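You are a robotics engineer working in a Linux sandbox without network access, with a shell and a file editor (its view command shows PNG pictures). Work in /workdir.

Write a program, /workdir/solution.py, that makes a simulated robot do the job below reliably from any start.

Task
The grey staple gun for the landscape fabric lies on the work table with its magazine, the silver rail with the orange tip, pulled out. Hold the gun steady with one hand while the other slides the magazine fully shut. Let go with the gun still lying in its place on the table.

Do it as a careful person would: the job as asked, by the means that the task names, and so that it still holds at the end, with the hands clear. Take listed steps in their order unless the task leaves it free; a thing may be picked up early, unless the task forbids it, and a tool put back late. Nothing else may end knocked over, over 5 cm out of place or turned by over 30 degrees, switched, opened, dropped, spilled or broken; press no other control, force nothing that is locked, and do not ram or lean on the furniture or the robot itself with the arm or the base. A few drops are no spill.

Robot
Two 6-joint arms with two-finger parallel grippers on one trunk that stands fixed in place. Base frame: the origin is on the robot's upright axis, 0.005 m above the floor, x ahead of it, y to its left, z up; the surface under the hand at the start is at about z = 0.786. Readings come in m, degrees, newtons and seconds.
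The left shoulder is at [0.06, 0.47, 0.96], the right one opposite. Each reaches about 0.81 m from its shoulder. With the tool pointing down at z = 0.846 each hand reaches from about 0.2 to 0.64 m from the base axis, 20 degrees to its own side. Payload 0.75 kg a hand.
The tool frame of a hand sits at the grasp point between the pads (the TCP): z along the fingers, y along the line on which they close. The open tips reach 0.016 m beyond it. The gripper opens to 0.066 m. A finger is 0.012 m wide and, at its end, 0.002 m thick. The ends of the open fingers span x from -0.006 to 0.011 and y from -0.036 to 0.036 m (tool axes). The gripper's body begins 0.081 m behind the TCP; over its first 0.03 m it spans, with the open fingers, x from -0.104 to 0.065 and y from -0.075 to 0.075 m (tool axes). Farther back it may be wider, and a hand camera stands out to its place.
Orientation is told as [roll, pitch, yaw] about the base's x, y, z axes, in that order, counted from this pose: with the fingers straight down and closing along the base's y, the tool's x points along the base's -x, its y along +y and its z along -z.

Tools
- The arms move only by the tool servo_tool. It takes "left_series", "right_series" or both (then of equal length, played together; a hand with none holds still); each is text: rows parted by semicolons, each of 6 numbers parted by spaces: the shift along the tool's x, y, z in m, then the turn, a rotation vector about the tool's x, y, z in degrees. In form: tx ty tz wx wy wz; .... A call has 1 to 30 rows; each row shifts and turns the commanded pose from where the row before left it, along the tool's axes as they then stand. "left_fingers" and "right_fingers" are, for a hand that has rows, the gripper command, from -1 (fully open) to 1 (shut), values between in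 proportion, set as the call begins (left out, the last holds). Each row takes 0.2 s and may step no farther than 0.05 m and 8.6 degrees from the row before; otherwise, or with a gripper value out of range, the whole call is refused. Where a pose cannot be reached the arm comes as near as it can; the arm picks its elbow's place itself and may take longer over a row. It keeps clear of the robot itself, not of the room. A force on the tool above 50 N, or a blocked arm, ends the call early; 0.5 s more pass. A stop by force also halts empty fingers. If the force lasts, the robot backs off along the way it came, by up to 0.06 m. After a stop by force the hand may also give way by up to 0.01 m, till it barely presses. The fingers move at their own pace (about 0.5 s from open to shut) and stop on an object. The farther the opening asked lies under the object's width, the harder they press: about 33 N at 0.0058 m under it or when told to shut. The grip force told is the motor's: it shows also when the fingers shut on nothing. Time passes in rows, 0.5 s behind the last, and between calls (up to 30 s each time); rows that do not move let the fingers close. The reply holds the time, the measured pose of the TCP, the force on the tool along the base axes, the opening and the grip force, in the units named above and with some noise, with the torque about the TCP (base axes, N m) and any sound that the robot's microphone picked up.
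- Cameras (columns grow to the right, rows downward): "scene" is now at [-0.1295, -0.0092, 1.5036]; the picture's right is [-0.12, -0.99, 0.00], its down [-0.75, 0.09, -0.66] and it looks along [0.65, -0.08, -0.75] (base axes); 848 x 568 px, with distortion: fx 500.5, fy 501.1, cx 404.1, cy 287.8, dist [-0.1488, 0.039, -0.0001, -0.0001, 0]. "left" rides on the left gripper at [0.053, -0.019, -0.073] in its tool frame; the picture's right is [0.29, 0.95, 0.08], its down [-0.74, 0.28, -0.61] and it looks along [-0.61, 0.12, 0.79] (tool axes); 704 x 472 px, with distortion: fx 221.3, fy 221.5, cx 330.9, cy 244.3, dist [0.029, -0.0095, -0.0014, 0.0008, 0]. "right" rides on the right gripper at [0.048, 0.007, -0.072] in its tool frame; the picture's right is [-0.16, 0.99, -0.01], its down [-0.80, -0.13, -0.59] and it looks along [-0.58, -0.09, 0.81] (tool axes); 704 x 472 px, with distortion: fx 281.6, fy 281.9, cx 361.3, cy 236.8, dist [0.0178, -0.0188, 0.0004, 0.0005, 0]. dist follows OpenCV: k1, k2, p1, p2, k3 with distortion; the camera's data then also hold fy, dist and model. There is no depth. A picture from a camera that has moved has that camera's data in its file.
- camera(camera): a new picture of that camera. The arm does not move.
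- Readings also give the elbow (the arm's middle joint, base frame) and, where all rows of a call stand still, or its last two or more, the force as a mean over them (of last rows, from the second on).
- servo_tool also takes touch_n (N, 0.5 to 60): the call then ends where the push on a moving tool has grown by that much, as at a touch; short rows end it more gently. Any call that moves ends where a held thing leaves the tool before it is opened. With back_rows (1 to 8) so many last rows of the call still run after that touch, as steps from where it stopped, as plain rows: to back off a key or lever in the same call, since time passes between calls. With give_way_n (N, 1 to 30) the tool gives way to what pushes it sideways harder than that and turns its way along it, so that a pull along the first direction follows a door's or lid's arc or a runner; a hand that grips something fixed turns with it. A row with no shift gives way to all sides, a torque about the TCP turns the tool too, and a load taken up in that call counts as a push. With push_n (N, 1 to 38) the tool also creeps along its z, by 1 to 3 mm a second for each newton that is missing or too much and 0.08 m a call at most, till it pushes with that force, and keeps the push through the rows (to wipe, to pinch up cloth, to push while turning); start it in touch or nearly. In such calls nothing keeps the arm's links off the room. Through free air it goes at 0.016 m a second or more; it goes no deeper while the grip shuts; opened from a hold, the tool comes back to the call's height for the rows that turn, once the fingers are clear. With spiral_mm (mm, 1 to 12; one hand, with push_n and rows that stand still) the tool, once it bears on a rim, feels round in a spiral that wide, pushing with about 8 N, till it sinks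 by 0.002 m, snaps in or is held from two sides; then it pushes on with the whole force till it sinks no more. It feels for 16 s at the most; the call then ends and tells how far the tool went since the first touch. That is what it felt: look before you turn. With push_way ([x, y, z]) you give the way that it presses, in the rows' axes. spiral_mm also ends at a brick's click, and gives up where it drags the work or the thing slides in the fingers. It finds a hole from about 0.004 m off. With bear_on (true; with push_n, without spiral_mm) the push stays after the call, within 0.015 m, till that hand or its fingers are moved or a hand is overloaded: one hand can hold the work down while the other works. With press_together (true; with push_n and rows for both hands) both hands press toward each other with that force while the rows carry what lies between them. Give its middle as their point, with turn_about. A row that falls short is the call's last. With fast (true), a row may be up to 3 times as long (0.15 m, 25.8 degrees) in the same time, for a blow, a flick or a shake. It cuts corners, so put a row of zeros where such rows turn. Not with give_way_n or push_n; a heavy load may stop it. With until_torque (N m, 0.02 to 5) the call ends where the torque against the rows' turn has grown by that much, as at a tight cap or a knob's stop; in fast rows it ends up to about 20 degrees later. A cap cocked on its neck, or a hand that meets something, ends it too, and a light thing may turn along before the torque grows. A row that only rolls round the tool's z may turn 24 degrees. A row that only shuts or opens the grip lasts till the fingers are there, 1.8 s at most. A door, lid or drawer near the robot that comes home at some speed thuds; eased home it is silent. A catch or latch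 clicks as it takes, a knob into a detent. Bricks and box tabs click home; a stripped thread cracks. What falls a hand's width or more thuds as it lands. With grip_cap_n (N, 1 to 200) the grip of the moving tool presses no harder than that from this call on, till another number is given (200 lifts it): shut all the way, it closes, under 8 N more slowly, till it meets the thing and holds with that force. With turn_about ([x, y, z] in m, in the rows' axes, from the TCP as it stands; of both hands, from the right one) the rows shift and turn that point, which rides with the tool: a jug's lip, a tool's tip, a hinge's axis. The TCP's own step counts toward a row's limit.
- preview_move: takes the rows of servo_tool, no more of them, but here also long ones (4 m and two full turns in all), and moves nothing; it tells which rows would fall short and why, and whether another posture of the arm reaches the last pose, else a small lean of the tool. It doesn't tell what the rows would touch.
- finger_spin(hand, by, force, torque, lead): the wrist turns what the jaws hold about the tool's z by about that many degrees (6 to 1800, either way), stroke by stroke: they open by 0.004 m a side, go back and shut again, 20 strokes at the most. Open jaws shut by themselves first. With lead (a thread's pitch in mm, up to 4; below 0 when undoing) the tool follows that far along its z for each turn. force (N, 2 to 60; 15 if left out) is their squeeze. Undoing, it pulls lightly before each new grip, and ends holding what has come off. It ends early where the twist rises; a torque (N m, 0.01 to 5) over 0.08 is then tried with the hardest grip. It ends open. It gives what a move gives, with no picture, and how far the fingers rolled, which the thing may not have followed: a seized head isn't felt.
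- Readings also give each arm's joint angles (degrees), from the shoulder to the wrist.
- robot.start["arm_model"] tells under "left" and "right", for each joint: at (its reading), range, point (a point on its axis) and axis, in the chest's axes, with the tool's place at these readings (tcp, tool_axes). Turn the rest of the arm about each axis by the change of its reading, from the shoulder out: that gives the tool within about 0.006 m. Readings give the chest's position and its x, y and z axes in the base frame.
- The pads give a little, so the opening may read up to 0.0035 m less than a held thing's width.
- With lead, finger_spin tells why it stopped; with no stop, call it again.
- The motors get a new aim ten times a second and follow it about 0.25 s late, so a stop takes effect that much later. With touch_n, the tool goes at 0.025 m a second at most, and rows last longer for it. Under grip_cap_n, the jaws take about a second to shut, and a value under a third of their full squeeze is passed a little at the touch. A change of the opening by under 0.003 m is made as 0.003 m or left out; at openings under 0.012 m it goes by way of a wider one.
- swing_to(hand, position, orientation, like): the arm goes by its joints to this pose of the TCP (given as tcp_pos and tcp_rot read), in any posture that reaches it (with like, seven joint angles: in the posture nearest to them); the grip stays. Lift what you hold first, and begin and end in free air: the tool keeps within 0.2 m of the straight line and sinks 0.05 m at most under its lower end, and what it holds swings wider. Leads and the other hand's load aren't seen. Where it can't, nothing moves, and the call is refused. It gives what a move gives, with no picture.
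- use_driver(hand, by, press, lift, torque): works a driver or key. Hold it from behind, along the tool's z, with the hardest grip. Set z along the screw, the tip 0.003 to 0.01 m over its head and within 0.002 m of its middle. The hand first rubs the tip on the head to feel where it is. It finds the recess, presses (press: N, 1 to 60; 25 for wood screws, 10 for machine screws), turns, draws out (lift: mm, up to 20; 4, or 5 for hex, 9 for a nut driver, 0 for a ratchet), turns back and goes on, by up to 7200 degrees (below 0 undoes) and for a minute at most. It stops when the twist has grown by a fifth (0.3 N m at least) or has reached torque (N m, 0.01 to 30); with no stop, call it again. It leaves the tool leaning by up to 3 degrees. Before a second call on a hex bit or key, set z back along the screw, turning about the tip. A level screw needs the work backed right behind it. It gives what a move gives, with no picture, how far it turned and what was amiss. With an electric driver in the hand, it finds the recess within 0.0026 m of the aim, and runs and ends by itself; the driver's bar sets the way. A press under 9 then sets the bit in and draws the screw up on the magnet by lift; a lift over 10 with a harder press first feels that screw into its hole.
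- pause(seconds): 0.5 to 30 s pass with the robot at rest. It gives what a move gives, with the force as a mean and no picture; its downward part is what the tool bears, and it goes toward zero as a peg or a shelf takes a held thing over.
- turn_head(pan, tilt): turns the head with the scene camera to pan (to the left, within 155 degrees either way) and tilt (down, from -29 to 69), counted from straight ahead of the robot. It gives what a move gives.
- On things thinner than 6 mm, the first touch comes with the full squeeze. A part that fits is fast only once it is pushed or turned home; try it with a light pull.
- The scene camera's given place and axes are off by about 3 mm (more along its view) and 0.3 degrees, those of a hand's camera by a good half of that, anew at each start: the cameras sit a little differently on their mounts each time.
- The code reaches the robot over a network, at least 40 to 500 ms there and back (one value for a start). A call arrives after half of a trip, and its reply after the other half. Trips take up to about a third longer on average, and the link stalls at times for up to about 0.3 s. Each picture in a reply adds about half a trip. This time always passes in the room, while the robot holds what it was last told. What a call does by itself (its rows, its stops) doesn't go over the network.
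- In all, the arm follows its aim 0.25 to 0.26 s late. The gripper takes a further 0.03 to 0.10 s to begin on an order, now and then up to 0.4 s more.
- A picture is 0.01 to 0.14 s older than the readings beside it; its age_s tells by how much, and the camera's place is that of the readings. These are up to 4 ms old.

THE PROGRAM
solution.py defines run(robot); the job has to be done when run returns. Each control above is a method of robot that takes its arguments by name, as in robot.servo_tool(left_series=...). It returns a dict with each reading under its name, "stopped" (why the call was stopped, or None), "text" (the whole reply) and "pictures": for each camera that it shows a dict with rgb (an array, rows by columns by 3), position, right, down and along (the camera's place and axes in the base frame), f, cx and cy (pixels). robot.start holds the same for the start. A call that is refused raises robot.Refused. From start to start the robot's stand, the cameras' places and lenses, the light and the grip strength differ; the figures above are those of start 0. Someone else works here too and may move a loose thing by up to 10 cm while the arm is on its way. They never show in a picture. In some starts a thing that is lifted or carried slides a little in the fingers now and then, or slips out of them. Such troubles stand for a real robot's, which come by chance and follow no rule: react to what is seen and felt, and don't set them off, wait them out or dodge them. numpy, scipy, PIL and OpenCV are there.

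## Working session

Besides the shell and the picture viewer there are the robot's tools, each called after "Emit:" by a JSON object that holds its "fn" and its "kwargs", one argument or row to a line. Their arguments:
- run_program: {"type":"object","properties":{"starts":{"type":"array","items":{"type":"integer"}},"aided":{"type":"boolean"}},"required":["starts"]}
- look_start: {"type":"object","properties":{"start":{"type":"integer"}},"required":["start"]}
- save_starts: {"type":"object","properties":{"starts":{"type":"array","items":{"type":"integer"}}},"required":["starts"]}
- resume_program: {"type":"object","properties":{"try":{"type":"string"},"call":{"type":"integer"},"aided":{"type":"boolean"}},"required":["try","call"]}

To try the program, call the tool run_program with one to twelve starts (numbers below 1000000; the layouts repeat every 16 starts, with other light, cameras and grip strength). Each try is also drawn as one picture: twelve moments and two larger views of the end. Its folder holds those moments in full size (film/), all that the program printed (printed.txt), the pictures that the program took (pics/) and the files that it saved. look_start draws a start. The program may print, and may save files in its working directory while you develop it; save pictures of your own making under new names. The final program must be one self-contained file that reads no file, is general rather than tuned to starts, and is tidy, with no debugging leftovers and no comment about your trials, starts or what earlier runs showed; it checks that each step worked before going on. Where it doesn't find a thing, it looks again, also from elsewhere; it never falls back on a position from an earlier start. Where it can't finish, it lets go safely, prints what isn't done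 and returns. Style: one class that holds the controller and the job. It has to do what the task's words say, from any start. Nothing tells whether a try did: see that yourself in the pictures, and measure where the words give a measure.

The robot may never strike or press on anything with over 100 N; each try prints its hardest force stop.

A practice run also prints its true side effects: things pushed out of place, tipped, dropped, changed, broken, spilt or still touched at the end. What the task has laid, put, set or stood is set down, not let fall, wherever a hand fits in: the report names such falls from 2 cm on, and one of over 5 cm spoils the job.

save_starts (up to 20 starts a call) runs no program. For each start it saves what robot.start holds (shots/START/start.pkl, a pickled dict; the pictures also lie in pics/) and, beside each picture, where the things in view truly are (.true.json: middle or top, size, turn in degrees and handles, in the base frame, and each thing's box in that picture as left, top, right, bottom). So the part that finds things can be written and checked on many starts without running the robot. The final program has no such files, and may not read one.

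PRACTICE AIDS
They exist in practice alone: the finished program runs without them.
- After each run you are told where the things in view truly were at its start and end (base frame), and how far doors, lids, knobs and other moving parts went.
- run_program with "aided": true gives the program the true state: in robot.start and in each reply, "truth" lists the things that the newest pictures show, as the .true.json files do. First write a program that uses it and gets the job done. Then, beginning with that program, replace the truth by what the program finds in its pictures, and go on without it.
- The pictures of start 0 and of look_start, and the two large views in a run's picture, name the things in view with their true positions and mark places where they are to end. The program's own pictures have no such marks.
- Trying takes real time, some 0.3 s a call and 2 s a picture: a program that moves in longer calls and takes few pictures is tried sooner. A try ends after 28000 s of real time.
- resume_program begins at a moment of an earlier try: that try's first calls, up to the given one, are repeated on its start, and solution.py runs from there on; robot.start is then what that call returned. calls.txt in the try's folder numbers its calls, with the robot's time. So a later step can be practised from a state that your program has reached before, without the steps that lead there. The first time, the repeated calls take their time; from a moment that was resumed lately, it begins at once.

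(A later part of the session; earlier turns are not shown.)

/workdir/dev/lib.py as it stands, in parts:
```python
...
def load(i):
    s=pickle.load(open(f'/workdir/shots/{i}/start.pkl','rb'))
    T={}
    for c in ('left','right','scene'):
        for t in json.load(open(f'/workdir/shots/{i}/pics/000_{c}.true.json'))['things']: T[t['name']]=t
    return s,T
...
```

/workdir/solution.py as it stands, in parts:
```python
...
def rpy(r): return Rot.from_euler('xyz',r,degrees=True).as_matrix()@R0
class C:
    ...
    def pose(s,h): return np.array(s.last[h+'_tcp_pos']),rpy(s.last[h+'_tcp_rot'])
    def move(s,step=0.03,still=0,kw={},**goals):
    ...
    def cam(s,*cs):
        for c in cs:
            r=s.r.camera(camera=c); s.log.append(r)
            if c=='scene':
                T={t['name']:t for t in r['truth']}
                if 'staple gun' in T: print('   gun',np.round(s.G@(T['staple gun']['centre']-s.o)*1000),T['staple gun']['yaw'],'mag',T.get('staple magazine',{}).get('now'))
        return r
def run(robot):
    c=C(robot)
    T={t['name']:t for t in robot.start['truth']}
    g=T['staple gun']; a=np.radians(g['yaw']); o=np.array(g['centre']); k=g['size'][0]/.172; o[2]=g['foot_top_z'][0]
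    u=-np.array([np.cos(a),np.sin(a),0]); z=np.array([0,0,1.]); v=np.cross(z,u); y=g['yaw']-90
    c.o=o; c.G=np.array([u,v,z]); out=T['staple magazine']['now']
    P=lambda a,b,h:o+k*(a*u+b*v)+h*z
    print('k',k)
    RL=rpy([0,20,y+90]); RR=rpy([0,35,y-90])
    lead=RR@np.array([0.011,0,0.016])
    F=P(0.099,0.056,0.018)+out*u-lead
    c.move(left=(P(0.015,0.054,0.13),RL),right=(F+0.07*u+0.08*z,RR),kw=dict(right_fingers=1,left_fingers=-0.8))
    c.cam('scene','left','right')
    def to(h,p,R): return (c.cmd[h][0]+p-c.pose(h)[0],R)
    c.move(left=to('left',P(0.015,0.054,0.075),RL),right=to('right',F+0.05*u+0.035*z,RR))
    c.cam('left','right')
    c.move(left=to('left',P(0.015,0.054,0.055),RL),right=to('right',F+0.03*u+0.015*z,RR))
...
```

View /workdir/dev/c.png

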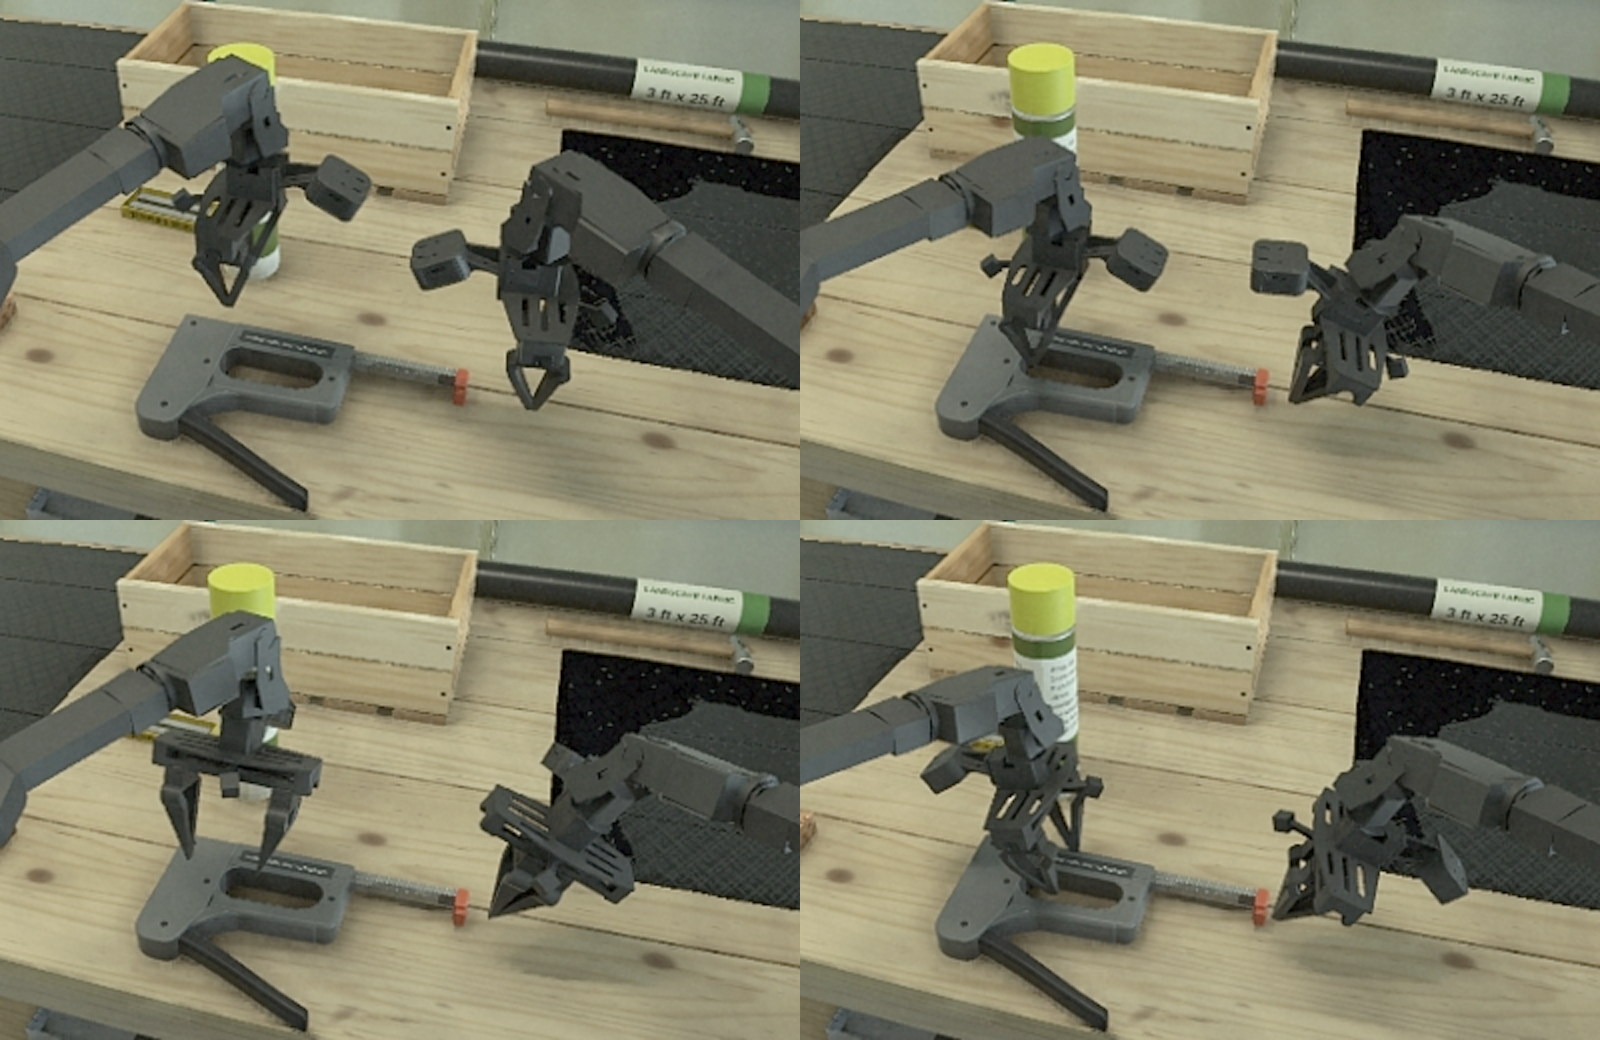

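```bash
cd /workdir && ls runs/003_start0 runs/003_start0/pics | head -20 | tr '\n' ' '; df -h . | tail -1; python3 -c "
import cv2,numpy as np,pickle
L=pickle.load(open('runs/003_start0/log.pkl','rb')); cv2.imwrite('dev/t.png',L[53]['pictures']['right']['rgb'][...,::-1])
def c(f,x,y,w=400,h=270): return cv2.resize(cv2.imread(f)[y:y+h,x:x+w],(720,486),interpolation=cv2.INTER_CUBIC)
Q='runs/003_start6/pics/'
ims=[c(Q+'010_left.png',180,20,520,351),c('dev/t.png',100,0),c(Q+'053_right.png',100,0),c('runs/002_start1/pics/018_right.png',400,0,304,205)]
cv2.imwrite('dev/c.png',np.vstack([np.hstack(ims[:2]),np.hstack(ims[2:])]))"
```

```text
runs/003_start0: calls.txt film film.png log.pkl pics printed.txt solution.py  runs/003_start0/pics: 000_left.json 000_left.png 000_right.json 000_right.png 000_scene.json 000_scene.png 002_scene.json 002_scene.png 003_left.json 003_left.png /dev/vda        252G  1.7G   80G   3% /
```

View /workdir/dev/c.png

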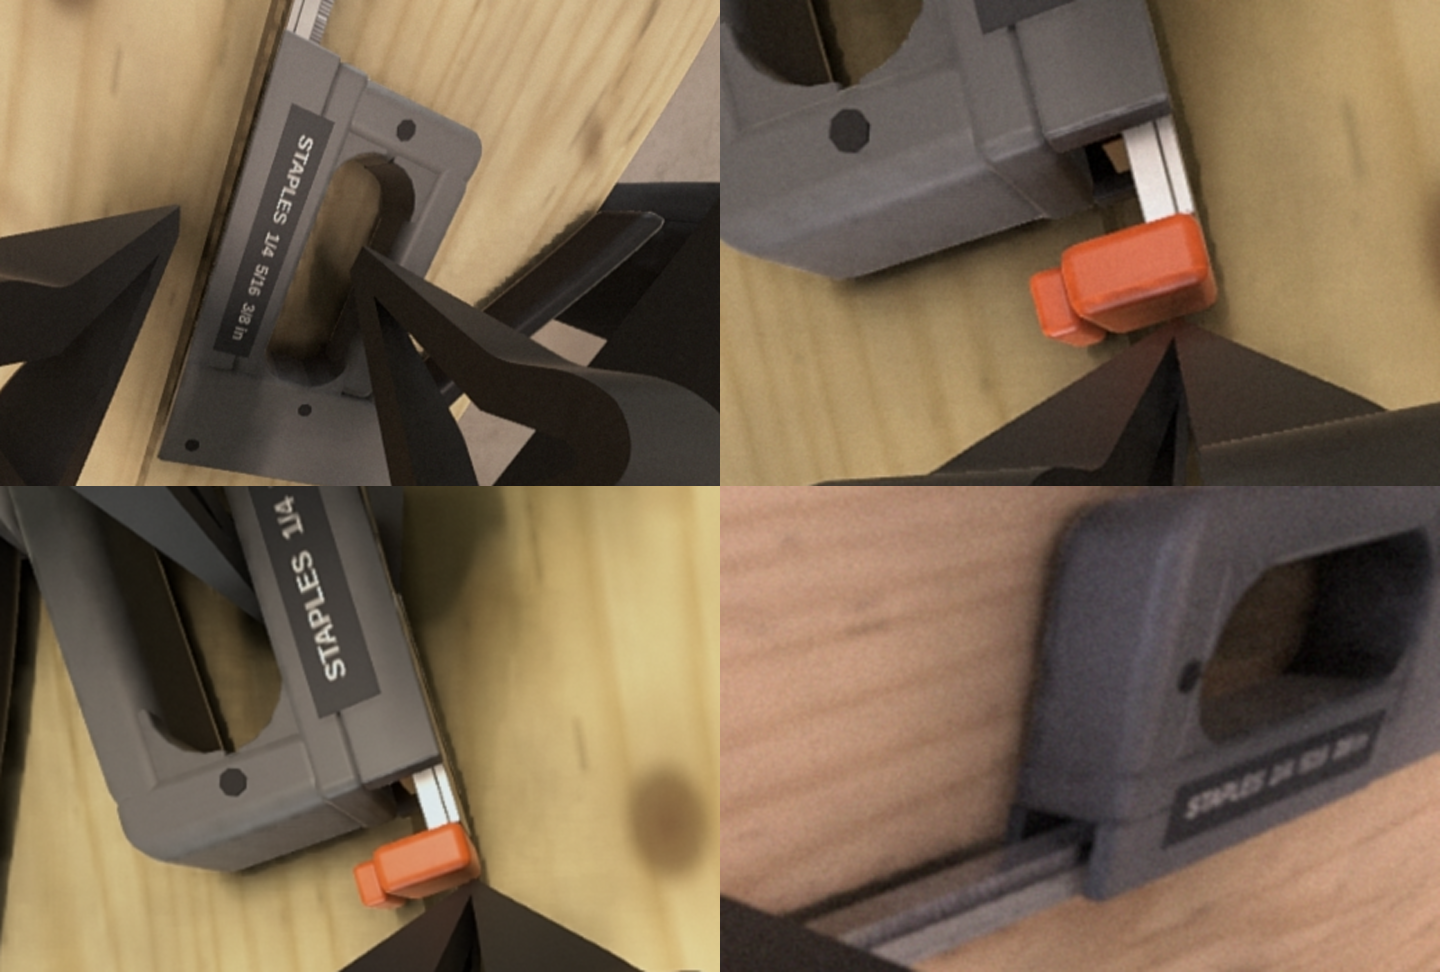

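```bash
cd /workdir && python3 - <<'E'
s=open('solution.py').read()
i=s.index("    RL=rpy([0,20,y+90])")
s=s[:i]+'''    RL=Rot.from_rotvec(u*np.radians(18)).as_matrix()@rpy([0,15,y+90]); RR=rpy([0,35,y-90])
    lead=RR@np.array([0.011,0,0.016])
    F=P(0.099,0.056,0.018)+out*u-lead
    H=P(0.015,0.049,0.029*k-0.001); zl=RL[:,2]
    c.move(left=(H+0.1*z,RL),right=(F+0.07*u+0.08*z,RR),kw=dict(right_fingers=1,left_fingers=-0.6))
    c.cam('scene','left','right')
    def to(h,p,R): return (c.cmd[h][0]+p-c.pose(h)[0],R)
    c.move(left=to('left',H+0.06*z,RL),right=to('right',F+0.05*u+0.035*z,RR))
    c.move(left=to('left',H+0.04*z,RL),right=to('right',F+0.03*u+0.015*z,RR))
    c.cam('left','right')
    c.move(left=to('left',H,RL),step=0.01)
    c.cam('left')
    c.move(left=c.cmd['left'],kw=dict(left_fingers=1),still=2)
    c.move(right=to('right',F+0.008*u+0.002*z,RR))
    c.cam('scene','left','right')
    H=c.pose('left')[0]; H0=c.cmd['left']; e0=c.cmd['right'][0]-c.pose('right')[0]
    for i in range(28):
        p=c.pose('right')[0]; goal=F+((p-F)@u-(0.015 if i<4 else 0.006))*u
        d=H-c.pose('left')[0]; d[2]=0
        c.move(right=to('right',goal,RR),left=(c.cmd['left'][0]+d,RL),step=0.005)
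        c.cam('right')
        if c.last['stopped'] or 'click' in c.last['text']: print(c.last['text'][-400:]); break
    c.cam('scene','left')
    c.move(right=(c.pose('right')[0]+0.012*u,RR),left=H0,step=0.006)
    c.cam('scene','right')
    c.move(left=c.cmd['left'],kw=dict(left_fingers=-0.6),still=2)
    c.move(left=(c.cmd['left'][0]+0.1*z,RL),right=(c.cmd['right'][0]+0.08*z+0.03*u,RR),step=0.02)
    c.cam('scene','left','right')
    pickle.dump(c.log,open('log.pkl','wb'))
'''
s=s.replace("if c=='scene':","if True:")
open('solution.py','w').write(s)
E
```

```text
(no output)
```

Emit:
{"fn": "run_program", "kwargs": {
  "starts": [6,0,11],
  "aided": true
}}

```text
start 6: the program ran to its end; ended at 56 s after 73 calls; force stops 0; side effects: none; picture: runs/004_start6/film.png
truly, at the start (base frame, m): staple gun middle [0.368, 0.121, 0.803], turned 92.0 degrees; staple magazine middle [0.434, -0.023, 0.803], slid to 0.1021 (shut 0.0, open 0.102); magazine catch middle [0.417, -0.074, 0.803], slid to -0.0 (shut 0.0, open 0.005); staple gun lever middle [0.296, 0.107, 0.803], turned to -0.0 degrees (shut 0.0, open 27.0)
truly, at the end (base frame, m): staple gun middle [0.37, 0.138, 0.803], turned 100.0 degrees; staple magazine middle [0.439, 0.105, 0.803], slid to 0.0007 (shut 0.0, open 0.102); magazine catch middle [0.429, 0.052, 0.803], slid to -0.0 (shut 0.0, open 0.005); staple gun lever middle [0.301, 0.114, 0.803], turned to -0.0 degrees (shut 0.0, open 27.0); staple strip middle [0.623, 0.312, 0.797], turned -129.0 degrees; staple box middle [0.615, 0.318, 0.798], turned -129.0 degrees; sanding block middle [0.378, 0.453, 0.804], turned -88.0 degrees; herb box middle [0.835, 0.207, 0.86], turned -87.0 degrees; large landscape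 fabric sheet middle [0.751, -0.424, 0.793], its own corners [[0.538, -0.696, 0.803], [0.524, -0.159, 0.79], [0.537, -0.158, 0.809], [0.552, -0.694, 0.803]], 18% lying open; nail box middle [0.562, 0.538, 0.855], turned 78.0 degrees
truly, parts that move: staple magazine slides from 0 (shut) to 102 (open) mm: 102.1 at the start, 0.7 to 102.1 on the way, 0.7 at the end; magazine catch slides from 0 (shut) to 5 (open) mm: -0 at the start, -0 to -0 on the way, -0 at the end; staple gun lever turns from 0 (shut) to 27 (open) degrees: -0 at the start, -0 to -0 on the way, -0 at the end
0.6 -3.7] F [40. -9.  4.] op 0.0 19.3
   gun [ 1. -6. 14.] 100.0 mag 0.0007
t 43.0 stopped None {}
  l [16.  50.7 25. ] err [-19.7  14.7   6. ] deg [0.3 0.4 3.4] F [-30.  -8.  12.] op 0.0353 26.8
  r [100.6  67.4  28.7] err [40.9 50.5 -1.1] deg [-1.4 -0.8 -4.7] F [28.  8.  5.] op 0.0 19.5
   gun [ 1. -6. 14.] 100.0 mag 0.0007
t 44.5 stopped None {}
  l [16.2 50.5 25. ] err [-19.7  13.6   6. ] deg [0.3 0.5 3.4] F [-32. -10.  12.] op 0.0353 26.7
  r [100.6  67.   24.8] err [46.9 61.2 -1.1] deg [-1.3 -1.  -5.7] F [25. 18.  5.] op 0.0 19.2
   gun [ 1. -7. 14.] 100.0 mag 0.0007
t 46.1 stopped stopped in row 3 (right hand): the arm was blocked; the commanded pose is now the measured one {'stops so far': 1, 'stopped in row 3 (right hand)': 'the arm was blocked; the commanded pose is now the measured one'}
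  l [17.5 50.4 24.6] err [-18.3  12.4   5.6] deg [0.1 0.7 3.8] F [5. 5. 2.] op 0.0353 26.5
  r [102.3  64.5  20.3] err [54.6 69.4 -5.6] deg [-1.5 -0.6 -6.5] F [  9. -10.  -0.] op 0.0 19.4
   gun [ 1. -7. 14.] 100.0 mag 0.0007
elbow: [0.2421, -0.28, 1.1159]
left joints allow a turn about the tool's z of: [320.0, -30.0]
right joints allow a turn about the tool's z of: [50.0, -290.0]
chest position: [0.0001, 0.0001, 0.96]
chest axes: [[1.0, 0.0, 0.0], [0.0, 1.0, 0.0], [0.0, 0.0, 1.0]]
head pan, tilt: [-3.5, 48.0]
stops so far: 1
stopped in row 3 (right hand): the arm was blocked; the commanded pose is now the measured one
   gun [ 1. -7. 14.] 100.0 mag 0.0007
   gun [ 1. -7. 14.] 100.0 mag 0.0007
t 51.0 stopped None {'stops so far': 1}
  l [ 0.2 60.5 23.6] err [-13.3  10.6   4.6] deg [-0.5  1.   4.5] F [12.  9.  1.] op 0.035 25.4
  r [174.  126.4  24.7] err [59.7 61.9  4.4] deg [-0.8 -1.  -6.6] F [ 10. -17.   3.] op 0.0 19.0
   gun [-17.   4.  14.] 100.0 mag 0.0007
   gun [-17.   4.  14.] 100.0 mag 0.0007
t 53.0 stopped None {'left_mean force': [7.4, -8.65, -1.18], 'right_mean force': [-16.44, -10.6, 3.38], 'stops so far': 1}
  l [-3.6 61.6 22.4] err [-17.   11.7   3.4] deg [0.2 0.6 3.6] F [ 8.  8. -1.] op 0.0528 0.1
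  r [174.  126.3  24.7] err [59.7 61.8  4.4] deg [-0.8 -0.9 -6.4] F [ 10. -17.   3.] op 0.0 18.9
t 54.7 stopped None {'stops so far': 1}
  l [ -6.5  60.4 109.5] err [-20.   10.5  -9.5] deg [1.5 1.4 3.4] F [ 2.  0. -9.] op 0.0531 0.0
  r [201.4 123.4  86.1] err [ 57.1  59.  -14.2] deg [-1.5  0.2 -6.4] F [-11.  18.  -5.] op 0.0 19.4
   gun [-17.   3.  14.] 100.0 mag 0.0007
   gun [-17.   3.  14.] 100.0 mag 0.0007
   gun [-17.   3.  14.] 100.0 mag 0.0007

start 0: the program ran to its end; ended at 73 s after 69 calls; force stops 0; side effects: staple gun was pushed out of place; picture: runs/004_start0/film.png
truly, at the start (base frame, m): staple gun middle [0.397, 0.014, 0.8], turned 83.0 degrees; staple magazine middle [0.442, -0.131, 0.8], slid to 0.0957 (shut 0.0, open 0.101); staple gun lever middle [0.325, 0.011, 0.8], turned to -0.0 degrees (shut 0.0, open 27.0); magazine catch middle [0.418, -0.179, 0.8], slid to -0.0 (shut 0.0, open 0.005); walnut stain tin middle [0.661, -0.181, 0.843], turned 145.0 degrees; sanding block middle [0.456, 0.338, 0.799], turned -97.0 degrees; staple strip middle [0.654, 0.203, 0.794], turned -117.0 degrees; staple box middle [0.662, 0.199, 0.794], turned -117.0 degrees; staple strip middle [0.67, 0.195, 0.794], turned -117.0 degrees; large landscape fabric sheet middle [0.694, -0.576, 0.79], its own corners [[0.446, -0.813, 0.8], [0.51, -0.284, 0.787], [0.523, -0.284, 0.806], [0.46, -0.813, 0.8]], 18% lying open
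truly, at the end (base frame, m): staple gun middle [0.448, 0.062, 0.8], turned 90.0 degrees; staple magazine middle [0.509, 0.018, 0.8], slid to 0.0007 (shut 0.0, open 0.101); magazine catch middle [0.49, -0.032, 0.8], slid to -0.0 (shut 0.0, open 0.005); staple gun lever middle [0.376, 0.051, 0.8], turned to -0.0 degrees (shut 0.0, open 27.0); walnut stain tin middle [0.661, -0.181, 0.843], turned 145.0 degrees; staple strip middle [0.654, 0.203, 0.794], turned -117.0 degrees; staple box middle [0.662, 0.199, 0.794], turned -117.0 degrees; staple strip middle [0.67, 0.195, 0.794], turned -117.0 degrees; sanding block middle [0.456, 0.338, 0.799], turned -97.0 degrees; herb box middle [0.87, 0.083, 0.856], turned -95.0 degrees; large landscape fabric sheet middle [0.694, -0.576, 0.79], its own corners [[0.446, -0.813, 0.8], [0.51, -0.284, 0.787], [0.523, -0.284, 0.806], [0.46, -0.813, 0.8]], 18% lying open
truly, parts that move: staple magazine slides from 0 (shut) to 101 (open) mm: 95.7 at the start, 0.7 to 95.7 on the way, 0.7 at the end; staple gun lever turns from 0 (shut) to 27 (open) degrees: -0 at the start, -0 to -0 on the way, -0 at the end; magazine catch slides from 0 (shut) to 5 (open) mm: -0 at the start, -0 to -0 on the way, -0 at the end
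41. -7.  6.] op 0.0 25.5
   gun [-6.  5. 14.] 86.0 mag 0.0007
t 55.8 stopped None {}
  l [ 8.4 59.7 32.1] err [-41.2  40.1  14.8] deg [ 0.8 -1.   4.5] F [-44. -13.  15.] op 0.0341 33.3
  r [103.1  64.9  24.1] err [ 40.3  36.1 -10.8] deg [-2.5  0.2 -3.8] F [42. -3.  5.] op 0.0 25.9
   gun [-6.  6. 14.] 86.0 mag 0.0007
t 57.9 stopped None {}
  l [ 7.9 60.4 31.9] err [-49.5  49.8  14.6] deg [ 0.9 -1.2  5.2] F [-42.  -6.  14.] op 0.0341 33.0
  r [102.6  68.   25. ] err [ 45.9  48.1 -10.6] deg [-2.3  0.1 -5.3] F [37. 10.  3.] op 0.0 25.8
   gun [-6.  7. 14.] 87.0 mag 0.0007
t 60.1 stopped stopped in row 3 (right hand): the arm was blocked; the commanded pose is now the measured one {'stops so far': 1, 'stopped in row 3 (right hand)': 'the arm was blocked; the commanded pose is now the measured one'}
  l [ 8.7 61.1 31.8] err [-56.9  60.2  14.5] deg [ 0.9 -1.2  6.4] F [-1. -0.  2.] op 0.0341 32.8
  r [102.6  69.2  23.7] err [ 51.9  61.4 -11.7] deg [-2.4 -0.2 -6.6] F [ 4. -5. -0.] op 0.0 25.8
   gun [-6.  7. 14.] 88.0 mag 0.0007
.2399, -0.3379, 1.169]
left joints allow a turn about the tool's z of: [310.0, -30.0]
right joints allow a turn about the tool's z of: [70.0, -280.0]
chest position: [-0.0002, 0.0003, 0.96]
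chest axes: [[1.0, 0.0, 0.0001], [0.0, 1.0, 0.0], [-0.0001, 0.0, 1.0]]
head pan, tilt: [-6.7, 48.9]
stops so far: 1
stopped in row 3 (right hand): the arm was blocked; the commanded pose is now the measured one
   gun [-6.  7. 14.] 88.0 mag 0.0007
   gun [-6.  7. 14.] 88.0 mag 0.0007
t 65.9 stopped None {'stops so far': 1}
  l [-38.5  96.2  33.4] err [-51.7  48.1  16.1] deg [-0.1 -0.8  6.5] F [14. 12.  2.] op 0.0336 31.3
  r [169.9 123.3  21.6] err [55.3 54.1 -2.1] deg [-1.8 -0.5 -6.6] F [  7. -13.   4.] op 0.0 25.9
   gun [-54.  45.  14.] 90.0 mag 0.0007
   gun [-54.  45.  14.] 90.0 mag 0.0007
t 69.6 stopped None {'left_mean force': [7.44, -7.26, 1.3], 'right_mean force': [-13.11, -4.83, 4.05], 'stops so far': 1}
  l [-42.2  98.5  33.6] err [-55.4  50.4  16.3] deg [ 0.2 -0.9  6.6] F [5. 9. 1.] op 0.0523 0.1
  r [170.  123.4  21.5] err [55.4 54.2 -2.2] deg [-1.8 -0.5 -6.6] F [  6. -12.   5.] op 0.0 26.3
t 71.5 stopped None {'stops so far': 1}
  l [-49.4  97.4 114. ] err [-62.6  49.3  -3.3] deg [ 2.  -0.   6.2] F [ 1.  1. -8.] op 0.0523 0.0
  r [197.3 119.6  86.9] err [ 52.7  50.4 -16.8] deg [-2.2  0.7 -6.4] F [-8. 14. -6.] op 0.0 26.1
   gun [-54.  45.  14.] 90.0 mag 0.0007
   gun [-54.  45.  14.] 90.0 mag 0.0007
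   gun [-54.  45.  14.] 90.0 mag 0.0007

start 11: the program ran to its end; ended at 40 s after 67 calls; force stops 1, the hardest at 50 N; side effects: none; picture: runs/004_start11/film.png
truly, at the start (base frame, m): staple gun middle [0.373, 0.118, 0.856], turned 85.0 degrees; staple magazine middle [0.426, -0.042, 0.856], slid to 0.1085 (shut 0.0, open 0.109); staple gun lever middle [0.295, 0.112, 0.856], turned to -0.0 degrees (shut 0.0, open 27.0); magazine catch middle [0.401, -0.094, 0.856], slid to -0.0 (shut 0.0, open 0.005); oak stain tin middle [0.656, 0.205, 0.901], turned 22.0 degrees; sanding block middle [0.424, 0.468, 0.857], turned -95.0 degrees; staple strip middle [0.666, 0.369, 0.849], turned -140.0 degrees
truly, at the end (base frame, m): staple gun middle [0.383, 0.135, 0.856], turned 90.0 degrees; staple magazine middle [0.448, 0.087, 0.856], slid to 0.0008 (shut 0.0, open 0.109); magazine catch middle [0.428, 0.033, 0.856], slid to -0.0 (shut 0.0, open 0.005); staple gun lever middle [0.306, 0.123, 0.856], turned to -0.0 degrees (shut 0.0, open 27.0); oak stain tin middle [0.656, 0.205, 0.901], turned 22.0 degrees; staple box middle [0.673, 0.361, 0.849], turned -140.0 degrees; sanding block middle [0.424, 0.468, 0.857], turned -95.0 degrees
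truly, parts that move: staple magazine slides from 0 (shut) to 109 (open) mm: 108.5 at the start, 0.8 to 108.5 on the way, 0.8 at the end; staple gun lever turns from 0 (shut) to 27 (open) degrees: -0 at the start, -0 to -0 on the way, -0 at the end; magazine catch slides from 0 (shut) to 5 (open) mm: -0 at the start, -0 to -0 on the way, -0 at the end
26.2 -7.7] deg [-2.5  0.2 -1.9] F [ 44. -14.   2.] op 0.0 16.8
   gun [-4.  3. 16.] 87.0 mag 0.0008
t 32.8 stopped None {}
  l [ 9.2 56.  29. ] err [-22.6  13.6   7.2] deg [ 0.1 -0.1  2.8] F [-26. -10.   9.] op 0.0376 21.1
  r [114.7  64.9  22.3] err [ 31.7  31.2 -10.2] deg [-2.8  0.2 -2.5] F [ 46. -12.   1.] op 0.0 16.0
   gun [-6.  2. 16.] 87.0 mag 0.0008
t 34.0 stopped stopped in row 2 (right hand): the force on the tool passed its limit at 50 N (the readings are from after the stop); the commanded pose is now the measured one {'stops so far': '1, the hardest at 50 N', 'stopped in row 2 (right hand)': 'the force on the tool passed its limit at 50 N (the readings are from after the stop); the commanded pose is now the measured one'}
  l [ 8.7 56.2 29. ] err [-30.   17.3   7.2] deg [0.5 0.  3. ] F [3. 4. 6.] op 0.0376 20.7
  r [114.2  67.9  22.5] err [ 37.2  39.2 -12.5] deg [-3.2  0.  -2.7] F [-7.  7.  1.] op 0.01 0.0
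   gun [-6.  2. 16.] 87.0 mag 0.0008
ight joints allow a turn about the tool's z of: [40.0, -300.0]
chest position: [-0.0003, 0.0001, 0.96]
chest axes: [[1.0, 0.0, 0.0001], [0.0, 1.0, 0.0], [-0.0001, 0.0, 1.0]]
head pan, tilt: [-7.1, 49.7]
stops so far: 1, the hardest at 50 N
stopped in row 2 (right hand): the force on the tool passed its limit at 50 N (the readings are from after the stop); the commanded pose is now the measured one
   gun [-6.  2. 16.] 87.0 mag 0.0008
   gun [-6.  2. 16.] 87.0 mag 0.0008
t 37.1 stopped None {'stops so far': '1, the hardest at 50 N'}
  l [-5.  63.  28.6] err [-20.4  12.4   6.8] deg [-0.9  0.9  4.2] F [15. 12.  3.] op 0.0372 20.0
  r [147.4  90.6  19. ] err [21.1 22.7 -3.5] deg [-1.5  0.3 -2. ] F [-21.   6.   2.] op 0.0008 2.3
   gun [-18.   8.  16.] 90.0 mag 0.0008
   gun [-18.   8.  16.] 90.0 mag 0.0008
t 38.5 stopped None {'left_mean force': [9.08, -9.79, 0.54], 'right_mean force': [7.8, 19.01, 1.94], 'stops so far': '1, the hardest at 50 N'}
  l [-13.6  66.2  25.6] err [-29.   15.6   3.8] deg [0.4 0.2 3.3] F [ 6.  8. -0.] op 0.0524 0.1
  r [147.8  90.7  19. ] err [21.5 22.8 -3.5] deg [-1.5  0.4 -1.9] F [-20.   7.   2.] op 0.0008 1.9
t 40.1 stopped None {'stops so far': '1, the hardest at 50 N'}
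  l [-16.   63.2 113.4] err [-31.3  12.6  -8.4] deg [1.3 1.2 3.1] F [ -1.  -2. -10.] op 0.0524 0.1
  r [190.9 101.4  77.8] err [ 34.7  33.5 -24.7] deg [-3.7  1.4 -2.8] F [-5.  4. -8.] op 0.0 0.2
   gun [-18.   8.  16.] 90.0 mag 0.0008
   gun [-18.   8.  16.] 90.0 mag 0.0008
   gun [-18.   8.  16.] 90.0 mag 0.0008
```

```bash
cd /workdir && cat > dev/short.py <<'E'
import sys,pickle,numpy as np
sys.path.insert(0,'dev')
from kin import *
for d in sys.argv[1:]:
    L=pickle.load(open(d+'/log.pkl','rb')); T={t['name']:t for t in L[0]['truth']}
    g=T['staple gun']; a=np.radians(g['yaw']); o=np.array(g['centre']); o[2]=g['foot_top_z'][0]
    u=-np.array([np.cos(a),np.sin(a),0]); z=np.array([0,0,1.]); G=np.array([u,np.cross(z,u),z]); print(d)
    f=lambda x,k=1000:' '.join('%d'%round(i*k) for i in G@x)
    for r,n in zip(L[20:],L[21:]):
        if 'cmd' in r:
            T={t['name']:t for t in n['truth']}
            print(' | '.join(f(r[h+'_tcp_pos']-o)+' e '+f(r[h+'_tcp_pos']-r['cmd'][h][0])+' F '+f(r[h+'_wrist_force'],1) for h in('left','right')),'|',T['staple gun']['yaw'],T['staple magazine']['now'])
            if T['staple magazine']['now']<.001: break
    print(set(k for r in L for k in r)-set(L[0]))
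E
python3 dev/short.py runs/004_start{6,0,11}
```

```text
runs/004_start6
16 52 28 e 3 2 9 F -2 -1 7 | 184 57 25 e 1 0 5 F 11 -12 5 | 92.0 0.0709
16 52 28 e 3 2 9 F -1 -2 7 | 169 55 24 e 1 -1 4 F 11 -12 4 | 92.0 0.0562
16 52 28 e 3 2 9 F -1 -2 7 | 163 58 25 e 2 1 4 F 11 -13 3 | 92.0 0.0509
16 52 28 e 3 2 9 F -1 -2 6 | 157 57 25 e 2 1 5 F 12 -12 4 | 92.0 0.0444
16 52 28 e 3 2 9 F -2 -2 8 | 151 56 24 e 1 1 4 F 12 -13 3 | 92.0 0.0386
16 52 28 e 3 2 9 F -2 -1 6 | 145 57 25 e 1 2 5 F 12 -14 2 | 92.0 0.033
16 52 28 e 3 2 9 F -2 -2 7 | 140 56 25 e 2 1 5 F 12 -14 3 | 92.0 0.0277
16 52 28 e 3 2 9 F -2 -1 6 | 134 57 24 e 2 2 4 F 14 -15 4 | 92.0 0.0221
16 52 28 e 2 2 9 F -9 -6 8 | 130 58 23 e 4 4 3 F 16 -15 3 | 93.0 0.0189
15 53 28 e 1 3 9 F -9 -6 8 | 126 59 25 e 7 6 3 F 17 -15 4 | 93.0 0.0161
15 53 28 e 0 5 9 F -12 -7 9 | 123 58 23 e 9 8 1 F 19 -14 2 | 94.0 0.013
14 53 28 e -2 7 9 F -12 -4 10 | 119 58 25 e 11 10 1 F 22 -15 2 | 94.0 0.0096
14 54 28 e -4 9 9 F -12 -3 11 | 115 59 24 e 13 13 0 F 24 -15 4 | 95.0 0.0063
13 54 28 e -7 11 9 F -15 -4 11 | 111 58 24 e 15 15 -1 F 26 -12 4 | 95.0 0.0031
13 53 28 e -10 12 9 F -17 -3 11 | 108 59 24 e 18 18 -2 F 28 -14 3 | 95.0 0.0008
{"left joints allow a turn about the tool's z of", "right joints allow a turn about the tool's z of", 'right_mean force', 'left_mean force', 'cmd', 'stopped in row 3 (right hand)', 'stops so far', 'taken'}
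runs/004_start0
16 51 32 e 3 3 14 F -2 -1 9 | 176 56 24 e 3 2 4 F 9 -9 4 | 83.0 0.0623
16 51 32 e 3 3 14 F -1 -1 9 | 162 55 24 e 3 1 3 F 10 -10 5 | 83.0 0.0484
16 51 32 e 3 3 14 F -2 -1 9 | 156 56 25 e 3 1 3 F 9 -10 4 | 83.0 0.0423
16 51 32 e 3 3 14 F -2 -1 9 | 149 56 25 e 3 1 4 F 9 -9 4 | 83.0 0.0363
16 51 32 e 3 3 14 F -2 -2 9 | 143 55 24 e 3 1 3 F 9 -8 5 | 83.0 0.0301
16 51 32 e 3 3 14 F -2 -1 8 | 137 57 25 e 3 2 4 F 9 -9 4 | 83.0 0.0243
16 51 32 e 3 3 14 F -3 -1 8 | 134 57 24 e 5 2 3 F 12 -9 5 | 83.0 0.0207
16 51 32 e 3 3 14 F -3 -2 8 | 129 57 24 e 7 4 2 F 14 -9 5 | 83.0 0.0166
16 51 32 e 3 3 14 F -3 -1 8 | 125 57 23 e 9 5 0 F 15 -9 5 | 83.0 0.0131
15 52 32 e 2 4 14 F -3 -1 8 | 121 58 23 e 11 6 -1 F 18 -9 5 | 83.0 0.0099
14 53 32 e -1 6 15 F -11 -6 9 | 117 57 24 e 12 8 -2 F 20 -10 4 | 84.0 0.0067
13 53 32 e -3 8 14 F -8 -3 10 | 113 57 24 e 14 9 -3 F 22 -10 5 | 84.0 0.0036
12 54 32 e -7 11 14 F -21 -13 10 | 109 58 24 e 16 11 -3 F 24 -10 5 | 84.0 0.0008
{"left joints allow a turn about the tool's z of", "right joints allow a turn about the tool's z of", 'right_mean force', 'left_mean force', 'cmd', 'stopped in row 3 (right hand)', 'stops so far', 'taken'}
runs/004_start11
16 53 29 e 1 2 8 F -4 -3 2 | 197 60 24 e 3 0 3 F 12 -11 3 | 85.0 0.0741
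16 53 29 e 0 2 8 F -5 -5 3 | 182 61 25 e 3 1 3 F 13 -11 3 | 85.0 0.0589
16 53 29 e 0 2 8 F -7 -8 2 | 176 60 26 e 3 0 4 F 13 -11 2 | 85.0 0.0528
16 52 30 e 0 2 8 F -10 -12 1 | 170 60 25 e 3 0 5 F 14 -12 1 | 85.0 0.047
16 52 30 e 0 2 8 F -8 -9 2 | 163 61 23 e 2 2 3 F 13 -12 2 | 85.0 0.0403
16 52 30 e 0 2 8 F -6 -6 3 | 157 59 24 e 2 1 3 F 14 -12 2 | 85.0 0.0343
16 52 30 e 0 1 8 F -8 -8 3 | 152 61 26 e 2 2 4 F 14 -12 2 | 85.0 0.0286
16 52 30 e -1 1 8 F -11 -12 2 | 146 60 24 e 3 2 3 F 16 -13 1 | 85.0 0.0232
16 52 29 e -1 1 8 F -9 -10 4 | 142 62 24 e 5 4 2 F 19 -14 1 | 85.0 0.0194
16 52 29 e -1 1 8 F -3 -2 5 | 138 62 24 e 7 6 1 F 20 -13 2 | 85.0 0.0158
16 53 29 e -1 1 8 F -3 -1 6 | 134 61 24 e 9 7 0 F 22 -12 1 | 85.0 0.0124
16 53 29 e -2 2 8 F -3 -1 6 | 130 62 24 e 11 9 0 F 25 -13 2 | 85.0 0.0081
15 53 29 e -3 2 7 F -3 -1 8 | 126 61 24 e 13 10 -1 F 27 -13 2 | 85.0 0.0042
15 53 29 e -4 3 7 F -7 -3 7 | 122 63 23 e 15 13 -3 F 29 -14 2 | 86.0 0.0009
{"left joints allow a turn about the tool's z of", "right joints allow a turn about the tool's z of", 'right_mean force', 'left_mean force', 'cmd', 'stops so far', 'taken', 'stopped in row 2 (right hand)'}
```

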